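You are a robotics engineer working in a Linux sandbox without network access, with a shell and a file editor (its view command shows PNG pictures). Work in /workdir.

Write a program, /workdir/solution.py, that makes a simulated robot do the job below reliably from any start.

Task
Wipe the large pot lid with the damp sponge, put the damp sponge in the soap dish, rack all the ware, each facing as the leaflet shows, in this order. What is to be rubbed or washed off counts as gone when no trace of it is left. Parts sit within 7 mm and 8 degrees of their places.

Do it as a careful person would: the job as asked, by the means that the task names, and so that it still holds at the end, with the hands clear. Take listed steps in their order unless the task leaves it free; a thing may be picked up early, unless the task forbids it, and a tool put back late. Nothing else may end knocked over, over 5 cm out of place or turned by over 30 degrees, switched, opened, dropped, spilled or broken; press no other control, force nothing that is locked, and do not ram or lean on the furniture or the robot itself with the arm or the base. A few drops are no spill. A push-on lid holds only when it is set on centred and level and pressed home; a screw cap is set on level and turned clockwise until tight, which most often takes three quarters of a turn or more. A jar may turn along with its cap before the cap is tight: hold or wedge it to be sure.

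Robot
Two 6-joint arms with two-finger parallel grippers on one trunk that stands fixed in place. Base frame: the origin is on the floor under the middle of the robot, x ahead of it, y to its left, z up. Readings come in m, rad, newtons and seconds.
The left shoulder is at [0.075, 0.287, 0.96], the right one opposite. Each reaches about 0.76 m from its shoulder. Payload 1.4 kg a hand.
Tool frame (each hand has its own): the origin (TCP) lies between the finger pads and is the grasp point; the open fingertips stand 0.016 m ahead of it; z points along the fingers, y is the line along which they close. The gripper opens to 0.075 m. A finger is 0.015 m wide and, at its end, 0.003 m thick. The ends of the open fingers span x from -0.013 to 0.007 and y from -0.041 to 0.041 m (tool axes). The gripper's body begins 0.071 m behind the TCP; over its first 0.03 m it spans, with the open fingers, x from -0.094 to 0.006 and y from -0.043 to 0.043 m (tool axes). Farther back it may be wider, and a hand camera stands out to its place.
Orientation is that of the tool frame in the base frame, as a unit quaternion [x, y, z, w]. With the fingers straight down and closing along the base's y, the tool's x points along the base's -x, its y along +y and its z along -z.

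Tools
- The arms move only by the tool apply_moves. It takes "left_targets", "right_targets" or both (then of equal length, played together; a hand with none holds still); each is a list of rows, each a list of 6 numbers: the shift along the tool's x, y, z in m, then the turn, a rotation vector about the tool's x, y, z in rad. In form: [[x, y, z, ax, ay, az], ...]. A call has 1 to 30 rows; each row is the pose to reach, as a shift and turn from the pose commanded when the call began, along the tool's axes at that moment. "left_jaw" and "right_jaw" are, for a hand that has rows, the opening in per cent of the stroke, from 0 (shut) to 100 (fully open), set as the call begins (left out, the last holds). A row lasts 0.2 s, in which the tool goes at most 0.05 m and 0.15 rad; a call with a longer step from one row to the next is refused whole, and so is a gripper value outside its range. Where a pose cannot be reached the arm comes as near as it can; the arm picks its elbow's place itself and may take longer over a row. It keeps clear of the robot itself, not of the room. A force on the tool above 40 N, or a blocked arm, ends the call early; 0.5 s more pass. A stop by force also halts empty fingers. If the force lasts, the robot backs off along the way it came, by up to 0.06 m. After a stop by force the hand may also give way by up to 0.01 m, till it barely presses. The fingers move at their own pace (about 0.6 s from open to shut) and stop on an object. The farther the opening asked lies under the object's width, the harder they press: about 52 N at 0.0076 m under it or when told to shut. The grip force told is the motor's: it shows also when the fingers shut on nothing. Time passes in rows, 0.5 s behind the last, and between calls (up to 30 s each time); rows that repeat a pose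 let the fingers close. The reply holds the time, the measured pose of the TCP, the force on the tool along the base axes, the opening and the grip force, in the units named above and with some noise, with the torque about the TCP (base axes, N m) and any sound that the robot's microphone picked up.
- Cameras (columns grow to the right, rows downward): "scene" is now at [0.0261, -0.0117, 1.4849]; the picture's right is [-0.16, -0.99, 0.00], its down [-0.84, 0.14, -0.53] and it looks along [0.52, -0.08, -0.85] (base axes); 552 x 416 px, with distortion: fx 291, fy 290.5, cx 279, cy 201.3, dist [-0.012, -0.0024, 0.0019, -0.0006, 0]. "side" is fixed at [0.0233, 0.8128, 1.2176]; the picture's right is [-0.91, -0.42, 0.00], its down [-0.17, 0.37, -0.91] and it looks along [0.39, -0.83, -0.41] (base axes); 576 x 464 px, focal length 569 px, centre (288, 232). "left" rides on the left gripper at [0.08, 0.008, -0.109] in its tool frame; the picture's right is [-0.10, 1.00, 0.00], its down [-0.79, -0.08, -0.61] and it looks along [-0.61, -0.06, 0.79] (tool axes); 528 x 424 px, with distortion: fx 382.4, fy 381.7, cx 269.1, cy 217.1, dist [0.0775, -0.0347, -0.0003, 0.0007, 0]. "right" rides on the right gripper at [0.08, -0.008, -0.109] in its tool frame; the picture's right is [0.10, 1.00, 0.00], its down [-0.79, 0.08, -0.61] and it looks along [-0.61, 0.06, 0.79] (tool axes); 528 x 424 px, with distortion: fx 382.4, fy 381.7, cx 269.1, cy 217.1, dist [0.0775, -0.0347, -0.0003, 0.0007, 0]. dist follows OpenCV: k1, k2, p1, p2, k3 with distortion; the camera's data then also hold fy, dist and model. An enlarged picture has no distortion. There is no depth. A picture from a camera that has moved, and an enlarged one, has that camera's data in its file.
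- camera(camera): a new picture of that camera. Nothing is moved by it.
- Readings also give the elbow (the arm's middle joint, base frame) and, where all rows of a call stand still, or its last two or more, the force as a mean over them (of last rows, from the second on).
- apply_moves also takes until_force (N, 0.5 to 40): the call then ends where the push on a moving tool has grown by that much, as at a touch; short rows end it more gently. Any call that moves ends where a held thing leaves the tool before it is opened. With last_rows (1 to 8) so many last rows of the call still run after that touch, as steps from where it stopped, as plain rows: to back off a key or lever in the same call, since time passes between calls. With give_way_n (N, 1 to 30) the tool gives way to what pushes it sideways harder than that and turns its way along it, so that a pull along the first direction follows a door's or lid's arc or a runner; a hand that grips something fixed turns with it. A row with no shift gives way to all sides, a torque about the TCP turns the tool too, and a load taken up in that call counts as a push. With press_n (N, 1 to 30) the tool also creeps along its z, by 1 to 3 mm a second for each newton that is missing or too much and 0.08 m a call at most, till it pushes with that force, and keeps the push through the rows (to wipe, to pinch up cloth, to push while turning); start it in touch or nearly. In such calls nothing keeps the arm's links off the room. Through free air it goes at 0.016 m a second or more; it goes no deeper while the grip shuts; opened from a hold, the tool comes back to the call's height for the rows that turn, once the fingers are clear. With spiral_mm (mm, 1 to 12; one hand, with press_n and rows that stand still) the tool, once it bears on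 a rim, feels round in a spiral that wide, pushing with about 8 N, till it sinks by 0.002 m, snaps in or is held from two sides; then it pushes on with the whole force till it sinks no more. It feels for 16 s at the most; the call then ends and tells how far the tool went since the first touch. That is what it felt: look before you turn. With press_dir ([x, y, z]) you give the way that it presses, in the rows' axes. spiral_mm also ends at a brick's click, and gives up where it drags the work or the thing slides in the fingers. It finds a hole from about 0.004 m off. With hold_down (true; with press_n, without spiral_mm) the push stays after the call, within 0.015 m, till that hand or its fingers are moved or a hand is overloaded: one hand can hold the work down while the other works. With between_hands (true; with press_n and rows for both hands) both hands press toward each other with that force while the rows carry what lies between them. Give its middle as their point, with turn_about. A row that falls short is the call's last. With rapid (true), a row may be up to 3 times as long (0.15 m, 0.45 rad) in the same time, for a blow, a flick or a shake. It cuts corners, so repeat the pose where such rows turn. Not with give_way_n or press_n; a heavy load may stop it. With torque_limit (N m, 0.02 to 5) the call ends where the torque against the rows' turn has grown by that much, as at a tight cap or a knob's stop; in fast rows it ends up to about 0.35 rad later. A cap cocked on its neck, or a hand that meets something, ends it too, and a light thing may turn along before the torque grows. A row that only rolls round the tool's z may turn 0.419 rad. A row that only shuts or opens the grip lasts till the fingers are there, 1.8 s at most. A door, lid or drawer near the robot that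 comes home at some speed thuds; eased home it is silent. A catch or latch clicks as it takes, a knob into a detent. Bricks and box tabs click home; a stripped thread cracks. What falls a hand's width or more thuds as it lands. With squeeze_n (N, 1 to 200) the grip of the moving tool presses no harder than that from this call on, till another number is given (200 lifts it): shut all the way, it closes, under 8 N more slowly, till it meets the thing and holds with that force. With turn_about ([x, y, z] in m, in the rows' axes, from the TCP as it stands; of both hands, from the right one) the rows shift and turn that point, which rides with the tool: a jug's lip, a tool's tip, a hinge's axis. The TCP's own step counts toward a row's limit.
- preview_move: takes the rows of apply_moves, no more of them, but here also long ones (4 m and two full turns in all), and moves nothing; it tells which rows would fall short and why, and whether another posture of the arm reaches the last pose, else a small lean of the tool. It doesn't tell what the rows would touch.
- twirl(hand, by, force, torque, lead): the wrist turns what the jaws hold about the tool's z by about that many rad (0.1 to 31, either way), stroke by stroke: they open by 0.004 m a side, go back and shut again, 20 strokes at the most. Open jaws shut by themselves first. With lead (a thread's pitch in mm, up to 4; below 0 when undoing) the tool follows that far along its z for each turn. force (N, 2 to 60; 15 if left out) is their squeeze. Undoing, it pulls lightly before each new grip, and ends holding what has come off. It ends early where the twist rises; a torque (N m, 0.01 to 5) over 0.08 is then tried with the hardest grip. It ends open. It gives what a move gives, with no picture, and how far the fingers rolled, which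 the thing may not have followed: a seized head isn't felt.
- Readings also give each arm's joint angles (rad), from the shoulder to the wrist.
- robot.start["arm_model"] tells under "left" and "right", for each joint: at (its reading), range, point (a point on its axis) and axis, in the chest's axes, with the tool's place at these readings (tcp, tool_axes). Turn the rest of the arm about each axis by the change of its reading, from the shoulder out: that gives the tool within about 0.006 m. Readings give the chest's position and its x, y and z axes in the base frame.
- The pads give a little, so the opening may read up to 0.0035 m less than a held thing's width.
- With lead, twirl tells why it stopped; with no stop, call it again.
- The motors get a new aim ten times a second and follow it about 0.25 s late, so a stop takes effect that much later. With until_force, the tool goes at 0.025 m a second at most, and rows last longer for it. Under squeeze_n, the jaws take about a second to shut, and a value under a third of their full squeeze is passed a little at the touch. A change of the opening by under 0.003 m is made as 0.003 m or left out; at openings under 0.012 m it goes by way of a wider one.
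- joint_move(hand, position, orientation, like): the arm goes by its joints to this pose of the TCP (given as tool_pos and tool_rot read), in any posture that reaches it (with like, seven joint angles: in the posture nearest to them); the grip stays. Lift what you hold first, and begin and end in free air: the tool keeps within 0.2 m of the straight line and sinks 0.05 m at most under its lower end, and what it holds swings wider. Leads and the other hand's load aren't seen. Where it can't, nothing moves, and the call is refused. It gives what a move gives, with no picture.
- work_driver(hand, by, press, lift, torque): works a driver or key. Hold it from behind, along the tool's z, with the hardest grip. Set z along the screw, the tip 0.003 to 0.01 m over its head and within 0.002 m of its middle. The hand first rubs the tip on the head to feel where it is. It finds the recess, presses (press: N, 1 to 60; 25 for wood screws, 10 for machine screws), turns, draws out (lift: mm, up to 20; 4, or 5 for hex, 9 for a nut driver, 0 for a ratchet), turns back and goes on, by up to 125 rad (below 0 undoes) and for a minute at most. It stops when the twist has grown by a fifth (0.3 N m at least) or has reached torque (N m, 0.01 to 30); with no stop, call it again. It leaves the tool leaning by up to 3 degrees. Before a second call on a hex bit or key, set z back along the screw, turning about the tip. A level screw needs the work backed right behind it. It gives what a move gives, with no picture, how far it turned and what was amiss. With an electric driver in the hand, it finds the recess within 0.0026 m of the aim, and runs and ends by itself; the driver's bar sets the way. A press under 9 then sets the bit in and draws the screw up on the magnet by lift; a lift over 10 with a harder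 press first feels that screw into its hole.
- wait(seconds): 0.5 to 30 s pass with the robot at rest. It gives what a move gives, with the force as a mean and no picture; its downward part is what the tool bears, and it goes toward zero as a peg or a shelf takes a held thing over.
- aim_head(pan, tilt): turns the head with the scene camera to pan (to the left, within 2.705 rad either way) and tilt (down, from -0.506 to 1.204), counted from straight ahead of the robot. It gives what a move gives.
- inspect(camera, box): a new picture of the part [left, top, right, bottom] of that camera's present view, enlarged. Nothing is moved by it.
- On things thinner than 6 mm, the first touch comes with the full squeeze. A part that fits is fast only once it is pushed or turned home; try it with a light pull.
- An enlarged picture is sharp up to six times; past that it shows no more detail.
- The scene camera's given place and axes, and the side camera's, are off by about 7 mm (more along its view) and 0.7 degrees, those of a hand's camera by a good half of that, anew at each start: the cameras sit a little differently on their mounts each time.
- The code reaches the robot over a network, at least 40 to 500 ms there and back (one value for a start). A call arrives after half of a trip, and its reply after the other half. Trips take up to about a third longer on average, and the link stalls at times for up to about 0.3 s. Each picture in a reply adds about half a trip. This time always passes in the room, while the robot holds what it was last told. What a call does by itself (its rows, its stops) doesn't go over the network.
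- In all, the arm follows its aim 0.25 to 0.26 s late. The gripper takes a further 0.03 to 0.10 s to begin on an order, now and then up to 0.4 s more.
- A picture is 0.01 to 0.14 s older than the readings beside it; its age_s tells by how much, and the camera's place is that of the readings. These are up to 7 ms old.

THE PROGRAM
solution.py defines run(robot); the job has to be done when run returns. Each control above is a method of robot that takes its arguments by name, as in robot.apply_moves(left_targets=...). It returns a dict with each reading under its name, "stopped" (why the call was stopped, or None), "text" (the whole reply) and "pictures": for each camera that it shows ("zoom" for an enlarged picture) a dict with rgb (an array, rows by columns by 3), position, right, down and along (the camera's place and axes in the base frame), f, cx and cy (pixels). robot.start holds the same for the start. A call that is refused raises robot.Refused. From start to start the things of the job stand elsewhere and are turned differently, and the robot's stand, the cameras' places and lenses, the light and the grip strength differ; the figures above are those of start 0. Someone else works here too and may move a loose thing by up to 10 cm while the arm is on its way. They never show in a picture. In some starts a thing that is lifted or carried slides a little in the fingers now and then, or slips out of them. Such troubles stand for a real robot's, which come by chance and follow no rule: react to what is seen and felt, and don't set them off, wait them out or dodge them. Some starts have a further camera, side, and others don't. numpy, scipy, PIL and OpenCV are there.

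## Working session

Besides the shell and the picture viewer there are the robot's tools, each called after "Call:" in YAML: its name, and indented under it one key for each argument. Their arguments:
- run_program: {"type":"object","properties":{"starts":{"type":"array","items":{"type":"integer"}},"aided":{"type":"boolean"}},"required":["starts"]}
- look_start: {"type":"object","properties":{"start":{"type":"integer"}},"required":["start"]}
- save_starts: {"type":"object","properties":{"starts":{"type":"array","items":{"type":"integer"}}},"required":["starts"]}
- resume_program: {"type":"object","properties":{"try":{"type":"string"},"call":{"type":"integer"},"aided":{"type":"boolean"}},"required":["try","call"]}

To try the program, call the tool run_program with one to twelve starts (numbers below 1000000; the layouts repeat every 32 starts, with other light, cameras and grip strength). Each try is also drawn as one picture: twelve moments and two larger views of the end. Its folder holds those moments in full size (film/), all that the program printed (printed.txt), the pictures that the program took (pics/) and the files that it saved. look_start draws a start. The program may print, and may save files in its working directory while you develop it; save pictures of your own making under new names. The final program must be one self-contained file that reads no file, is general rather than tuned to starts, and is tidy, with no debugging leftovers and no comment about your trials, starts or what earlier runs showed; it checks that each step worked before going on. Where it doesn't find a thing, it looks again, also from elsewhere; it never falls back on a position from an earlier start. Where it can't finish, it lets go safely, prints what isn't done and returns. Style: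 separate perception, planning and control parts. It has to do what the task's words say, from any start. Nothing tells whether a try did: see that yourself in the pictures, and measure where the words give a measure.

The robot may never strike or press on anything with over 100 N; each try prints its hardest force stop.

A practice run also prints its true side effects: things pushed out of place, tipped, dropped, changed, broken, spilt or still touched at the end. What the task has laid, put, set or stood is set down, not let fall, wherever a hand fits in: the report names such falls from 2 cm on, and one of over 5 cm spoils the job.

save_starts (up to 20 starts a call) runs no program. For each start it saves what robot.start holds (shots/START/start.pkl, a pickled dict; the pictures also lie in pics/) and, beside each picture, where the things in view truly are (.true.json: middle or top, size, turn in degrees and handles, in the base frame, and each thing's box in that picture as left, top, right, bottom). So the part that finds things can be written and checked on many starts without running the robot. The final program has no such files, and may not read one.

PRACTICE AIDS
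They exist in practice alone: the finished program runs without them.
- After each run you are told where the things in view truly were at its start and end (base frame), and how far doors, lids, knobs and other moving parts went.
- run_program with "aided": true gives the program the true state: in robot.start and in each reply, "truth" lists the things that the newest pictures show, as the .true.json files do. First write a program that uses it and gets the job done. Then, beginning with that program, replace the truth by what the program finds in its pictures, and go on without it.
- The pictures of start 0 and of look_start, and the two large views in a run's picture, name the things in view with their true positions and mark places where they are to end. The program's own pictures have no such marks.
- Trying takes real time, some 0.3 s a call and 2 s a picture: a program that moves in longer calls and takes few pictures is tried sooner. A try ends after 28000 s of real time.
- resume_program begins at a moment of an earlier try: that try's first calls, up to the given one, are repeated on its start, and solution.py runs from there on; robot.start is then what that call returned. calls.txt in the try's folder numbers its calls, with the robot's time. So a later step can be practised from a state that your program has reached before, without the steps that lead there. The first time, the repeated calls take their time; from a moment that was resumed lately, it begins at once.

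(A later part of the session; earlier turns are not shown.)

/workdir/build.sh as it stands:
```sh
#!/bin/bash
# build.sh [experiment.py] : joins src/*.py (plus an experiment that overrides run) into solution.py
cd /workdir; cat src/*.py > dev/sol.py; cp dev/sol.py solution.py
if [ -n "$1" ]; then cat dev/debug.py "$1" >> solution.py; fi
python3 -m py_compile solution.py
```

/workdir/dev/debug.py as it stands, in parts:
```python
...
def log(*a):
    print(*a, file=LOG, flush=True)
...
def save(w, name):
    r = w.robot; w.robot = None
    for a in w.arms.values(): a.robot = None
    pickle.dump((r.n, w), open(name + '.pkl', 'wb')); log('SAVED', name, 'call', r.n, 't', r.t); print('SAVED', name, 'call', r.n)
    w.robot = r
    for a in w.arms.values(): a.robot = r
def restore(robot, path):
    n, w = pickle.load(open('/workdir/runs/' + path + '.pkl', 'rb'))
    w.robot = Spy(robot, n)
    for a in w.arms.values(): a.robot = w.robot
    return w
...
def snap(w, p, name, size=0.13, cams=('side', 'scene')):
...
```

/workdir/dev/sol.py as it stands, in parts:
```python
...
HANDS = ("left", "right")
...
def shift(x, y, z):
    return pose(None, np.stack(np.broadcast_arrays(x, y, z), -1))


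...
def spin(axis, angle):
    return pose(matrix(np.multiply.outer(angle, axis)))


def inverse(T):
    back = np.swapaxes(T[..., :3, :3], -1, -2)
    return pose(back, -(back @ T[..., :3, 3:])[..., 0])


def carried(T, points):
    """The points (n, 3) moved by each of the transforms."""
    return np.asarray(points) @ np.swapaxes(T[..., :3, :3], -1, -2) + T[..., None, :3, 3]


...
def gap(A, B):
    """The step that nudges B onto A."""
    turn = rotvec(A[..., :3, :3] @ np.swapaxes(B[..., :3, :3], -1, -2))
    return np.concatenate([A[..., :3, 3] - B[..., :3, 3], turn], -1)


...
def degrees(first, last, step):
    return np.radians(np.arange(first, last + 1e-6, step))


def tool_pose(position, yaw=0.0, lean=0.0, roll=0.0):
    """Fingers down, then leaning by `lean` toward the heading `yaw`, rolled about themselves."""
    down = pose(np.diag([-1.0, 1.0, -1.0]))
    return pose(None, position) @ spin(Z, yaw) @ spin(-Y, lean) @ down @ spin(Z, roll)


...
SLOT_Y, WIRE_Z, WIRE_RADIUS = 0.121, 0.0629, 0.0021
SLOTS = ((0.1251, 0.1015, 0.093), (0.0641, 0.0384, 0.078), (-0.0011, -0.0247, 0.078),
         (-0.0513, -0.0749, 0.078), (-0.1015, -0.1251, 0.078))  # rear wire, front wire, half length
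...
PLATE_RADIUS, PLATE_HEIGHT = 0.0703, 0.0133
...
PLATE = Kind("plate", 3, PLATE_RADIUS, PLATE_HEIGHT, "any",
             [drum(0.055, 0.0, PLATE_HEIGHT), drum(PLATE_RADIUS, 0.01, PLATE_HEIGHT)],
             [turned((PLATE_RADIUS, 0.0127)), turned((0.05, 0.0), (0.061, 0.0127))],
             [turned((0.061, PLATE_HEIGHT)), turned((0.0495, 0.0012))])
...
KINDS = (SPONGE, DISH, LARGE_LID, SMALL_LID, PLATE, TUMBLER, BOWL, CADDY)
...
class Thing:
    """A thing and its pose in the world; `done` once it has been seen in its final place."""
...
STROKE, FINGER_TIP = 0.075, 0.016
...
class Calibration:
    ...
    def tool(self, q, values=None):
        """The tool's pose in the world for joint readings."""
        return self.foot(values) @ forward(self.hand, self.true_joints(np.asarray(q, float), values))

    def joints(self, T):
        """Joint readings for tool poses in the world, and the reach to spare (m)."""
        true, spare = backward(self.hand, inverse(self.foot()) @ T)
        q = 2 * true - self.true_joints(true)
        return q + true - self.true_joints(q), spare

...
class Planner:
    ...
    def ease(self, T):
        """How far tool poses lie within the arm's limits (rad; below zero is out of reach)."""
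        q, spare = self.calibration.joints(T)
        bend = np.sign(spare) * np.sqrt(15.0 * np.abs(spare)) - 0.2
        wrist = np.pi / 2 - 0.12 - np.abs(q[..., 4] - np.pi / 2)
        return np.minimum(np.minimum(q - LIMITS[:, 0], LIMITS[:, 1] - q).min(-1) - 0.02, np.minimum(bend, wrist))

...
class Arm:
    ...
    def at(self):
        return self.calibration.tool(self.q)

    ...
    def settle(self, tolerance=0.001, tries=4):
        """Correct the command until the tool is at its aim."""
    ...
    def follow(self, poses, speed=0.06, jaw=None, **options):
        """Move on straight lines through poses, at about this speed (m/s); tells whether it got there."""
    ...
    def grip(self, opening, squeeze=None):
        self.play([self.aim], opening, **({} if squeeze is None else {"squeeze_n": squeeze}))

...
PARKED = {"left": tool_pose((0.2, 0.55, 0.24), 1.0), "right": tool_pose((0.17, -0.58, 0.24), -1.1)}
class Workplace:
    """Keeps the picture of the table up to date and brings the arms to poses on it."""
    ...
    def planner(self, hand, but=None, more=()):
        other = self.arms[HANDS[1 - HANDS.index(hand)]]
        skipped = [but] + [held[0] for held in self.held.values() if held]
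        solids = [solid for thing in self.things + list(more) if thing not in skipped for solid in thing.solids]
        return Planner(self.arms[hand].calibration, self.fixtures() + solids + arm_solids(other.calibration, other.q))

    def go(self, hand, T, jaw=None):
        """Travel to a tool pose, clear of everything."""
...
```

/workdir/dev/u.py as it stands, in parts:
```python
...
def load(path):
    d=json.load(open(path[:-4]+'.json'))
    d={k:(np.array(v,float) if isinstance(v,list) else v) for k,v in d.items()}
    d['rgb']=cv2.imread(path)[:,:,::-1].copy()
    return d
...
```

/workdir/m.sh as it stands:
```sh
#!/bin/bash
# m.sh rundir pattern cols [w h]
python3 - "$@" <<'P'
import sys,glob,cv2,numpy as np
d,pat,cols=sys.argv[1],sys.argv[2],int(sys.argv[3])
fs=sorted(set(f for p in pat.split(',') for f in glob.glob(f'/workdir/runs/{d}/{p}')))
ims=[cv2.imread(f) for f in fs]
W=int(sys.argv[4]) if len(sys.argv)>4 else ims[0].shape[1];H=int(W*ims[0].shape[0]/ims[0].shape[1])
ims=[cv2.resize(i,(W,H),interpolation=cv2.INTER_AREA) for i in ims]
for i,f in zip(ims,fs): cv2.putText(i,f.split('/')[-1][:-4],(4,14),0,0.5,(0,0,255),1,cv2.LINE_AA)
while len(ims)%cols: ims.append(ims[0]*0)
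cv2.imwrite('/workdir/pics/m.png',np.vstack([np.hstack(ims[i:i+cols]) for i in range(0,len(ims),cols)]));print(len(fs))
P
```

```bash
cd /workdir/dev; cat > off.py <<'E'
from sol import *
import pickle,time
np.set_printoptions(precision=2,suppress=True,linewidth=200)
L=pickle.load(open('/workdir/dev/layouts.pkl','rb'));K={k.name:k for k in KINDS}
ST=pickle.load(open('/workdir/shots/0/start.pkl','rb'))
class R: start=ST
def world(s):
    w=Workplace(R);w.drainer=L[s][0];w.things=[Thing(K[n],at) for n,at in L[s][1]]
    for h,a in w.arms.items(): a.q=a.aim=a.calibration.joints(PARKED[h])[0]
    return w
E
cat > t19.py <<'E'
from off import *
def plate_in_slot(k,th,d):
    xc=(SLOTS[k][0]+SLOTS[k][1])/2
    return shift(xc,SLOT_Y,WIRE_Z)@spin(Y,np.pi/2-th)@shift(d-PLATE_RADIUS,0,-0.00665)
def grasp(psi,roll): return spin(Z,psi)@tool_pose((-0.0625,0,0.0127),0,np.pi/2,roll)@shift(0,0,-FINGER_TIP)
for s in range(32):
    w=world(s);o=''
    for h in HANDS:
        pl=w.planner(h);o+=' | '+h
        for k in (2,3,4):
            res='  -   '
            for th in degrees(0,60,2.5):
                psi=degrees(-80,80,5)
                e=np.max([pl.ease(w.drainer@plate_in_slot(k,th,0.046)@grasp(psi,r)) for r in (np.pi/2,-np.pi/2)],0)
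                if e.max()>0.02: res='%2d/%3d'%(round(np.degrees(th)),round(np.degrees(psi[e.argmax()])));break
            o+='  '+res
    print('%2d'%s,w.drainer[:2,3],o)
E
python3 t19.py
```

```text
 0 [ 0.61 -0.13]  | left   0/-75   0/-55   0/-45 | right   0/ 70   0/ 55   0/ 45
 1 [0.65 0.01]  | left  15/-45   5/-40   0/-45 | right  12/ 80   0/ 75   0/ 65
 2 [ 0.62 -0.  ]  | left   7/-55   0/-50   0/-50 | right   0/ 80   0/ 65   0/ 55
 3 [0.61 0.05]  | left   5/-30   0/-40   0/-40 | right   0/ 80   0/ 70   0/ 60
 4 [ 0.58 -0.16]  | left   0/-60   0/-50   0/-45 | right   0/ 60   0/ 45   0/ 40
 5 [ 0.63 -0.05]  | left  10/-55   0/-65   0/-50 | right   0/ 75   0/ 60   0/ 50
 6 [0.66 0.05]  | left   7/-60   0/-55   0/-50 | right  28/ 65   7/ 80   0/ 70
 7 [ 0.59 -0.01]  | left   5/-35   0/-45   0/-45 | right   0/ 70   0/ 60   0/ 50
 8 [ 0.57 -0.05]  | left   5/-55   0/-45   0/-45 | right   0/ 60   0/ 50   0/ 45
 9 [ 0.57 -0.07]  | left   0/-55   0/-50   0/-40 | right   0/ 60   0/ 50   0/ 40
10 [ 0.6 -0.1]  | left   0/-65   0/-50   0/-45 | right   0/ 70   0/ 55   0/ 45
11 [ 0.63 -0.01]  | left  10/-50   0/-50   0/-50 | right   0/ 80   0/ 70   0/ 55
12 [ 0.69 -0.01]  | left  20/-40  10/-50   0/-45 | right  25/ 70   2/ 80   0/ 70
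13 [ 0.58 -0.05]  | left   0/-55   0/-45   0/-40 | right   0/ 65   0/ 55   0/ 45
14 [ 0.63 -0.1 ]  | left  15/-55   5/-65   0/-55 | right   0/ 75   0/ 60   0/ 50
15 [0.61 0.  ]  | left   2/-60   0/-55   0/-50 | right   0/ 80   0/ 65   0/ 55
16 [ 0.69 -0.11]  | left  22/-55   7/-80   0/-65 | right  22/ 65   0/ 80   0/ 65
17 [ 0.62 -0.04]  | left   7/-60   0/-55   0/-50 | right   0/ 75   0/ 60   0/ 50
18 [ 0.66 -0.02]  | left    -       -       -    | right    -       -       -   
19 [ 0.56 -0.07]  | left   0/-55   0/-45   0/-40 | right   0/ 60   0/ 45   0/ 40
20 [0.59 0.04]  | left   0/-45   0/-45   0/-45 | right   0/ 75   0/ 65   0/ 55
21 [0.7  0.02]  | left  25/-30  15/-35   5/-30 | right  32/ 65  10/ 80   0/ 75
22 [ 0.61 -0.05]  | left   0/-70   0/-50   0/-45 | right   0/ 75   0/ 60   0/ 50
23 [0.65 0.01]  | left  18/-35   7/-25   0/-35 | right  10/ 80   0/ 75   0/ 65
24 [ 0.61 -0.01]  | left   5/-55   0/-50   0/-50 | right   0/ 75   0/ 65   0/ 55
25 [ 0.61 -0.04]  | left   5/-65   0/-55   0/-50 | right   0/ 75   0/ 60   0/ 50
26 [ 0.62 -0.06]  | left   7/-65   0/-55   0/-50 | right   0/ 75   0/ 60   0/ 50
27 [0.55 0.06]  | left   0/-35   0/-35   0/-35 | right   0/ 65   0/ 60   0/ 50
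28 [ 0.56 -0.16]  | left   0/-60   0/-45   0/-40 | right   0/ 50   0/ 45   0/ 40
29 [ 0.65 -0.05]  | left  15/-55   2/-70   0/-55 | right   5/ 80   0/ 70   0/ 55
30 [ 0.63 -0.05]  | left  15/-45   5/-55   0/-50 | right   0/ 75   0/ 65   0/ 55
31 [ 0.64 -0.09]  | left  15/-60   0/-75   0/-50 | right   0/ 80   0/ 65   0/ 50
```

```bash
cd /workdir; cat > dev/e6.py <<'E'
def plate_in_slot(k,th,d):
    xc=(SLOTS[k][0]+SLOTS[k][1])/2
    return shift(xc,SLOT_Y,WIRE_Z)@spin(Y,np.pi/2-th)@shift(d-PLATE_RADIUS,0,-0.00665)
def grasp(psi,roll): return spin(Z,psi)@tool_pose((-0.0625,0,0.0127),0,np.pi/2,roll)@shift(0,0,-FINGER_TIP)
def run(robot):
    w=restore(robot,'016_start0/atplate');h='left';a=w.arms[h];D=w.drainer
    plate=max((t for t in w.things if t.kind is PLATE),key=lambda t:t.at[1,3])
    G=a.calibration.tool(a.aim)
    a.grip(0,15);a.follow([shift(0,0,0.07)@G],0.04);a.grip(0,200);a.follow([shift(0,0,0.12)@G]);log(a.opening)
    roll=np.pi/2
    w.held[h]=(plate,inverse(grasp(0,roll)))
    w.go('right',D@tool_pose((-0.015,-0.07,0.12),np.pi/2,np.radians(42)))
    th=np.radians(25);psi=np.radians(-30)
    T=lambda d,th=th:D@plate_in_slot(2,th,d)@grasp(psi,roll)
    log([w.planner(h).ease(T(d)) for d in(-0.04,0,0.046)])
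    w.go(h,T(-0.04));a.follow([T(-0.012)]);a.settle();p=carried(D,[[-0.02,SLOT_Y,0.08]])[0]
    snap(w,p,'pre',0.12,('side','scene','right'));save(w,'preinsert')
    for d in (0.01,0.022,0.034,0.046):
        ok=a.follow([T(d)],0.02,until_force=6);log(d,ok,a.opening,a.force,gap(a.at,T(d))*1000);snap(w,p,'d%d'%(d*1000),0.12,('side','scene','right'))
        if not ok: break
    a.grip(0.012);snap(w,p,'open',0.12,('side','scene','right'))
    a.follow([a.at@shift(0,0,-0.04)],0.03);snap(w,p,'back',0.12,('side','scene','right'))
E
./build.sh dev/e6.py
```

```text
(no output)
```

Call:
resume_program:
  try: "016_start0"
  call: 75

```text
start 0: the program crashed; ended at 151 s after 4 calls; force stops 0; side effects: drainer plate is still touched; picture: runs/017_start0/film.png
truly, at the start (base frame, m): 
truly, at the end (base frame, m): 
Traceback (most recent call last):
  File "solution.py", line 1223, in run
    w.go('right',D@tool_pose((-0.015,-0.07,0.12),np.pi/2,np.radians(42)))
    ~~~~^^^^^^^^^^^^^^^^^^^^^^^^^^^^^^^^^^^^^^^^^^^^^^^^^^^^^^^^^^^^^^^^^
  File "solution.py", line 1076, in go
    raise Trouble(f"the {hand} arm cannot reach there")
solx.Trouble: the right arm cannot reach there
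```

```bash
cd /workdir; cat runs/017_start0/log.txt; ./m.sh 017_start0 'd0*' 1 1100
```

```text
0.002Traceback (most recent call last):
  File "<stdin>", line 5, in <module>
IndexError: list index out of range
```

View /workdir/pics/m.png

```text
read_image /workdir/pics/m.png failed: ret.returncode=1, ret.stderr=b'convert: the picture is 1920x5068 pixels; each side may be at most 4096\n'
```

```bash
cd /workdir && ls && wc -l src/*.py dev/*.py && cat src/00_geometry.py src/10_models.py
```

```text
__pycache__
build.sh
dev
m.sh
pics
runs
shots
solution.py
src
start0
   149 src/00_geometry.py
   164 src/10_models.py
   285 src/20_camera.py
    97 src/30_things.py
   128 src/40_kinematics.py
   128 src/50_planning.py
    84 src/70_control.py
   112 src/80_job.py
    64 dev/debug.py
    44 dev/e1.py
    20 dev/e2.py
    18 dev/e3.py
     2 dev/e4.py
    26 dev/e5.py
    22 dev/e6.py
    42 dev/kin.py
    22 dev/mk_mos.py
    23 dev/mkposes.py
    17 dev/mkposes2.py
    10 dev/off.py
    43 dev/plan0.py
    32 dev/rackm.py
  1147 dev/sol.py
    16 dev/t1.py
    19 dev/t10.py
    27 dev/t11.py
    36 dev/t12.py
    20 dev/t13.py
    19 dev/t14.py
     9 dev/t15.py
    20 dev/t16.py
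    29 dev/t17.py
    19 dev/t18.py
    17 dev/t19.py
    12 dev/t2.py
    12 dev/t3.py
    15 dev/t4.py
    32 dev/t5.py
    42 dev/t6.py
    58 dev/t7.py
    37 dev/t8.py
    27 dev/t9.py
    29 dev/u.py
   118 dev/vis.py
  3292 total
"""Wipe the large pot lid, put the sponge in the soap dish and load the dish drainer.

Parts: geometry, models of the things, perception, kinematics and calibration,
planning, control, and the job itself.  The world frame is the robot's base frame
as the scene camera sees it, lowered so that the table top is z = 0.
"""
from dataclasses import dataclass
from functools import cached_property

import cv2
import numpy as np
from scipy.spatial.transform import Rotation

# ======================================================================================
# Geometry
# ======================================================================================

X, Y, Z = np.eye(3)
HANDS = ("left", "right")


class Trouble(Exception):
    """A step did not work out as planned."""


def pose(rotation=None, position=(0.0, 0.0, 0.0)):
    """Homogeneous transforms; both arguments may be stacks."""
    rotation = np.eye(3) if rotation is None else np.asarray(rotation, float)
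    position = np.asarray(position, float)
    out = np.zeros(np.broadcast_shapes(rotation.shape[:-2], position.shape[:-1]) + (4, 4))
    out[..., :3, :3], out[..., :3, 3], out[..., 3, 3] = rotation, position, 1.0
    return out


def shift(x, y, z):
    return pose(None, np.stack(np.broadcast_arrays(x, y, z), -1))


def matrix(rotvec):
    rotvec = np.asarray(rotvec, float)
    return Rotation.from_rotvec(rotvec.reshape(-1, 3)).as_matrix().reshape(rotvec.shape + (3,))


def rotvec(rotation):
    return Rotation.from_matrix(rotation.reshape(-1, 3, 3)).as_rotvec().reshape(rotation.shape[:-1])


def spin(axis, angle):
    return pose(matrix(np.multiply.outer(angle, axis)))


def inverse(T):
    back = np.swapaxes(T[..., :3, :3], -1, -2)
    return pose(back, -(back @ T[..., :3, 3:])[..., 0])


def carried(T, points):
    """The points (n, 3) moved by each of the transforms."""
    return np.asarray(points) @ np.swapaxes(T[..., :3, :3], -1, -2) + T[..., None, :3, 3]


def nudged(T, step):
    """T shifted by step[:3] and turned about its own origin by step[3:], in the outer axes."""
    step = np.asarray(step, float)
    return pose(matrix(step[..., 3:]) @ T[..., :3, :3], T[..., :3, 3] + step[..., :3])


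def gap(A, B):
    """The step that nudges B onto A."""
    turn = rotvec(A[..., :3, :3] @ np.swapaxes(B[..., :3, :3], -1, -2))
    return np.concatenate([A[..., :3, 3] - B[..., :3, 3], turn], -1)


def between(A, B, count):
    """Poses on the straight way from A (left out) to B."""
    return nudged(A, np.multiply.outer(np.arange(1, count + 1) / count, gap(B, A)))


def norm(v):
    return np.linalg.norm(v, axis=-1)


def heading(T):
    return np.arctan2(T[..., 1, 0], T[..., 0, 0])


def angle_between(a, b):
    return np.arccos(np.clip((a * b).sum(-1) / (norm(a) * norm(b)), -1.0, 1.0))


def degrees(first, last, step):
    return np.radians(np.arange(first, last + 1e-6, step))


def tool_pose(position, yaw=0.0, lean=0.0, roll=0.0):
    """Fingers down, then leaning by `lean` toward the heading `yaw`, rolled about themselves."""
    down = pose(np.diag([-1.0, 1.0, -1.0]))
    return pose(None, position) @ spin(Z, yaw) @ spin(-Y, lean) @ down @ spin(Z, roll)


def corners(xs, ys, zs):
    return np.array([[x, y, z] for x in xs for y in ys for z in zs], float)


def circle(radius, z=0.0, count=32, centre=(0.0, 0.0)):
    a = np.arange(count) * 2 * np.pi / count
    return np.c_[centre[0] + radius * np.cos(a), centre[1] + radius * np.sin(a), np.full(count, z)]


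def rod(a, b, radius):
    a, b = np.array(a, float), np.array(b, float)
    u = np.cross(b - a, [0.3, 0.5, 0.8])
    v = np.cross(b - a, u)
    ring = circle(radius, 0.0, 12)[:, :2] @ np.array([u / norm(u), v / norm(v)])
    return np.vstack([a + ring, b + ring])


@dataclass
class Solid:
    """A box (three half sizes) or a cylinder about z (radius, half height) at a pose."""
    at: np.ndarray
    half: tuple

    def moved(self, T):
        return Solid(T @ self.at, self.half)

    def distance(self, points):
        p = (points - self.at[:3, 3]) @ self.at[:3, :3]
        if len(self.half) == 2:
            p = np.stack([np.hypot(p[..., 0], p[..., 1]), p[..., 2]], -1)
        d = np.abs(p) - self.half
        return norm(np.maximum(d, 0.0)) + np.minimum(d.max(-1), 0.0)

    def hull(self):
        h = self.half
        if len(h) == 2:
            return carried(self.at, np.vstack([circle(h[0], -h[1], 24), circle(h[0], h[1], 24)]))
        return carried(self.at, corners((-h[0], h[0]), (-h[1], h[1]), (-h[2], h[2])))


def block(xs, ys, zs):
    spans = np.array([xs, ys, zs], float)
    return Solid(pose(None, spans.mean(1)), tuple(np.abs(spans[:, 1] - spans[:, 0]) / 2))


def drum(radius, low, high, centre=(0.0, 0.0)):
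    return Solid(shift(centre[0], centre[1], (low + high) / 2), (radius, (high - low) / 2))


# ======================================================================================
# Models: the drainer, the ware and the hand (m)
# ======================================================================================

# The drainer's frame: origin on the table under its middle, x toward the large lid's slot,
# y toward the wire slots.
TRAY_X, TRAY_Y, TRAY_FLOOR, TRAY_WALL = 0.139, 0.222, 0.0153, 0.0472
SLOT_Y, WIRE_Z, WIRE_RADIUS = 0.121, 0.0629, 0.0021
SLOTS = ((0.1251, 0.1015, 0.093), (0.0641, 0.0384, 0.078), (-0.0011, -0.0247, 0.078),
         (-0.0513, -0.0749, 0.078), (-0.1015, -0.1251, 0.078))  # rear wire, front wire, half length
PEG_YS = (-0.0209, -0.0981, -0.1753)
TALL_PEG, SHORT_PEG = (0.0, 0.022, 0.0071, 0.0653), (-0.0925, 0.0255, 0.012, 0.0374)  # x, foot, tip, top
RING_AT, RING_RADIUS, RING_TOP = (0.0922, -0.0981), 0.0336, 0.0444


def drainer_white_parts():
    """The drainer's white pieces, each as the corners of a convex body."""
    parts = []
    for k, (rear, front, half) in enumerate(SLOTS):
        for side in (-1, 1):
            bend = [(0.0, WIRE_Z), (half - 0.007, WIRE_Z), (half - 0.002, WIRE_Z - 0.002),
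                    (half, WIRE_Z - 0.007), (half, TRAY_FLOOR)]
            for x in (rear, front):
                way = [(x, SLOT_Y + side * y, z) for y, z in bend]
                parts += [rod(a, b, WIRE_RADIUS) for a, b in zip(way, way[1:])]
            if k + 1 < len(SLOTS):
                for y in (SLOT_Y + side * 0.016, SLOT_Y + side * 0.048):
                    parts.append(rod((front, y, WIRE_Z), (SLOTS[k + 1][0], y, WIRE_Z), WIRE_RADIUS))
    for x, foot, tip, top in (TALL_PEG, SHORT_PEG):
        fin = np.vstack([corners((-foot, foot), (-0.0014, 0.0014), (TRAY_FLOOR, TRAY_FLOOR + 0.0045)),
                         corners((-tip, tip), (-0.0014, 0.0014), (top,))])
        parts += [carried(shift(x, y, 0.0) @ spin(Z, a), fin) for y in PEG_YS for a in (-np.pi / 4, np.pi / 4)]
    parts.append(np.vstack([circle(RING_RADIUS, z, 32, RING_AT) for z in (TRAY_FLOOR, RING_TOP)]))
    parts += [corners((0.0, x), (y, y - np.sign(y) * 0.003), (TRAY_FLOOR, TRAY_WALL))
              for x in (-TRAY_X, TRAY_X) for y in (-TRAY_Y, TRAY_Y)]
    return parts


SKIM = 0.008  # floors count as this much lower, because fingertips are meant to come close to them
DRAINER_WHITE = drainer_white_parts()
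DRAINER_DARK = [corners((x, x + 2 * TRAY_X / 3), (y, y + TRAY_Y / 2), (TRAY_FLOOR,))
                for x in np.arange(3) * 2 * TRAY_X / 3 - TRAY_X for y in np.arange(4) * TRAY_Y / 2 - TRAY_Y]
DRAINER_SOLIDS = (
    [block((-TRAY_X, TRAY_X), (-TRAY_Y, TRAY_Y), (0.0, TRAY_FLOOR - SKIM)),
     block((-0.127, 0.127), (SLOT_Y - 0.08, SLOT_Y + 0.08), (0.0, WIRE_Z + WIRE_RADIUS)),
     block((0.099, 0.127), (SLOT_Y - 0.095, SLOT_Y + 0.095), (0.0, WIRE_Z + WIRE_RADIUS)),
     drum(RING_RADIUS, 0.0, RING_TOP, RING_AT)]
    + [block((s * TRAY_X, s * (TRAY_X - 0.003)), (-TRAY_Y, TRAY_Y), (0.0, 0.025)) for s in (-1, 1)]
    + [block((-TRAY_X, TRAY_X), (s * TRAY_Y, s * (TRAY_Y - 0.003)), (0.0, TRAY_WALL)) for s in (-1, 1)]
    + [drum((foot + 2 * tip) / 3, 0.0, top, (x, y)) for x, foot, tip, top in (TALL_PEG, SHORT_PEG) for y in PEG_YS])

KNOB_RADIUS, KNOB_LOW, KNOB_TOP = 0.015, 0.025, 0.037
PLATE_RADIUS, PLATE_HEIGHT = 0.0703, 0.0133
SPONGE_SIZE, DISH_SIZE = (0.085, 0.0555, 0.028), (0.119, 0.085, 0.016)


@dataclass(eq=False)
class Kind:
    """A sort of thing; its frame is on the table under its middle, as it lies at the start.

    solids: its bulk.  parts: convex bodies that give its outline.  lines: closed edges
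    that show within the outline from above.  tint: the name of its colour, at the height `height`.
    """
    name: str
    count: int
    radius: float
    height: float
    tint: str
    solids: list
    parts: list
    lines: list
    round: bool = True


def turned(*profile):
    return np.vstack([circle(radius, z, 48) for radius, z in profile])


def oblong(x, y, z, corner):
    ring = circle(corner, z, 16)
    return ring + np.sign(circle(1.0, 0.0, 16) @ matrix(0.01 * Z).T) * [x / 2 - corner, y / 2 - corner, 0.0]


def lid_kind(name, radius):
    solids = [drum(radius, 0.0, 0.003), drum(radius - 0.015, 0.0, 0.01), drum(radius * 0.55, 0.0, 0.015),
              drum(KNOB_RADIUS, 0.0, KNOB_TOP)]
    parts = [turned((radius, 0.0012)), turned((radius - 0.008, 0.0012), (0.55 * radius, 0.011), (0.015, 0.0155)),
             turned((KNOB_RADIUS, KNOB_LOW), (KNOB_RADIUS, KNOB_TOP))]
    return Kind(name, 1, radius, KNOB_TOP, "black", solids, parts, [turned((radius - 0.008, 0.0012))])


def cup_kind(name, count, foot, top, height, tint):
    solids = [drum(foot, 0.0, height / 2), drum((foot + 2 * top) / 3, 0.0, height)]
    return Kind(name, count, max(foot, top), height, tint, solids, [turned((foot, 0.0), (top, height))], [turned((top, height))])


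def box_kind(name, size, corner, tint):
    x, y, z = size
    return Kind(name, 1, np.hypot(x, y) / 2, z, tint, [block((-x / 2, x / 2), (-y / 2, y / 2), (0.0, z))],
                [np.vstack([oblong(x, y, 0.0, corner), oblong(x, y, z, corner)])], [oblong(x, y, z, corner)], False)


LARGE_LID, SMALL_LID = lid_kind("large lid", 0.085), lid_kind("small lid", 0.07)
PLATE = Kind("plate", 3, PLATE_RADIUS, PLATE_HEIGHT, "any",
             [drum(0.055, 0.0, PLATE_HEIGHT), drum(PLATE_RADIUS, 0.01, PLATE_HEIGHT)],
             [turned((PLATE_RADIUS, 0.0127)), turned((0.05, 0.0), (0.061, 0.0127))],
             [turned((0.061, PLATE_HEIGHT)), turned((0.0495, 0.0012))])
TUMBLER = cup_kind("tumbler", 3, 0.028, 0.0243, 0.08, "steel")
BOWL = cup_kind("bowl", 3, 0.031, 0.0287, 0.0305, "steel")
CADDY = cup_kind("cutlery cup", 1, 0.0265, 0.0275, 0.09, "teal")
SPONGE, DISH = box_kind("sponge", SPONGE_SIZE, 0.009, "green"), box_kind("soap dish", DISH_SIZE, 0.001, "pink")
KINDS = (SPONGE, DISH, LARGE_LID, SMALL_LID, PLATE, TUMBLER, BOWL, CADDY)


@dataclass(eq=False)
class Thing:
    """A thing and its pose in the world; `done` once it has been seen in its final place."""
    kind: Kind
    at: np.ndarray
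    done: bool = False

    @property
    def solids(self):
        return [solid.moved(self.at) for solid in self.kind.solids]

    @property
    def parts(self):
        return [carried(self.at, part) for part in self.kind.parts]


STROKE, FINGER_TIP = 0.075, 0.016
FINGER_SECTIONS = ((0.016, -0.006, 0.003), (0.008, -0.012, 0.0042), (0.0, -0.018, 0.0055), (-0.016, -0.031, 0.008),
                   (-0.026, -0.05, 0.013), (-0.036, -0.068, 0.018), (-0.048, -0.095, 0.022),
                   (-0.06, -0.095, 0.024), (-0.072, -0.095, 0.024))  # z, x of the slanted edge, thickness


def fingertip_parts(opening):
    """The last 32 mm of both fingers, as the hand's camera sees them."""
    h = opening / 2
    return [np.array([[0.0054, s * h, 0.016], [-0.0056, s * h, 0.016], [-0.0292, s * h, -0.016], [0.007, s * h, -0.016],
                      [0.0054, s * (h + 0.0029), 0.017], [0.007, s * (h + 0.0079), -0.016]]) for s in (-1, 1)]


def hand_parts(opening):
    """Convex pieces of the fingers and the palm."""
    parts = [corners((-0.096, 0.006), (-0.043, 0.043), (-0.058, -0.09))]
    for s in (-1, 1):
        slabs = [corners((x, 0.007), (s * opening / 2, s * (opening / 2 + t)), (z,)) for z, x, t in FINGER_SECTIONS]
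        parts += [np.vstack(slabs[:4]), np.vstack(slabs[3:])]
    return parts


def hand_points(opening):
    """Points on the surface of the hand with its camera, in the tool frame."""
    points = [corners(np.linspace(x, 0.007, 2 + int((0.007 - x) / 0.02)), (s * opening / 2, s * (opening / 2 + t)), (z,))
              for z, x, t in FINGER_SECTIONS for s in (-1, 1)]
    points.append(corners(np.linspace(-0.096, 0.005, 5), np.linspace(-0.043, 0.043, 5), (-0.061, -0.09)))
    points += [circle(0.031, z, 8, (-0.045, 0.0)) for z in (-0.11, -0.135, -0.16, -0.18, -0.2)]
    points.append(corners(np.linspace(0.0, 0.075, 6), (0.0,), (-0.118, -0.128)))
    points.append(corners((0.071, 0.105), (-0.021, 0.0, 0.021), (-0.121,)))
    points.append(corners((0.088,), (-0.021, 0.0, 0.021), (-0.104, -0.138)))
    return np.vstack(points + [corners((-0.096,), (-0.022, 0.022), (-0.112,))])
```

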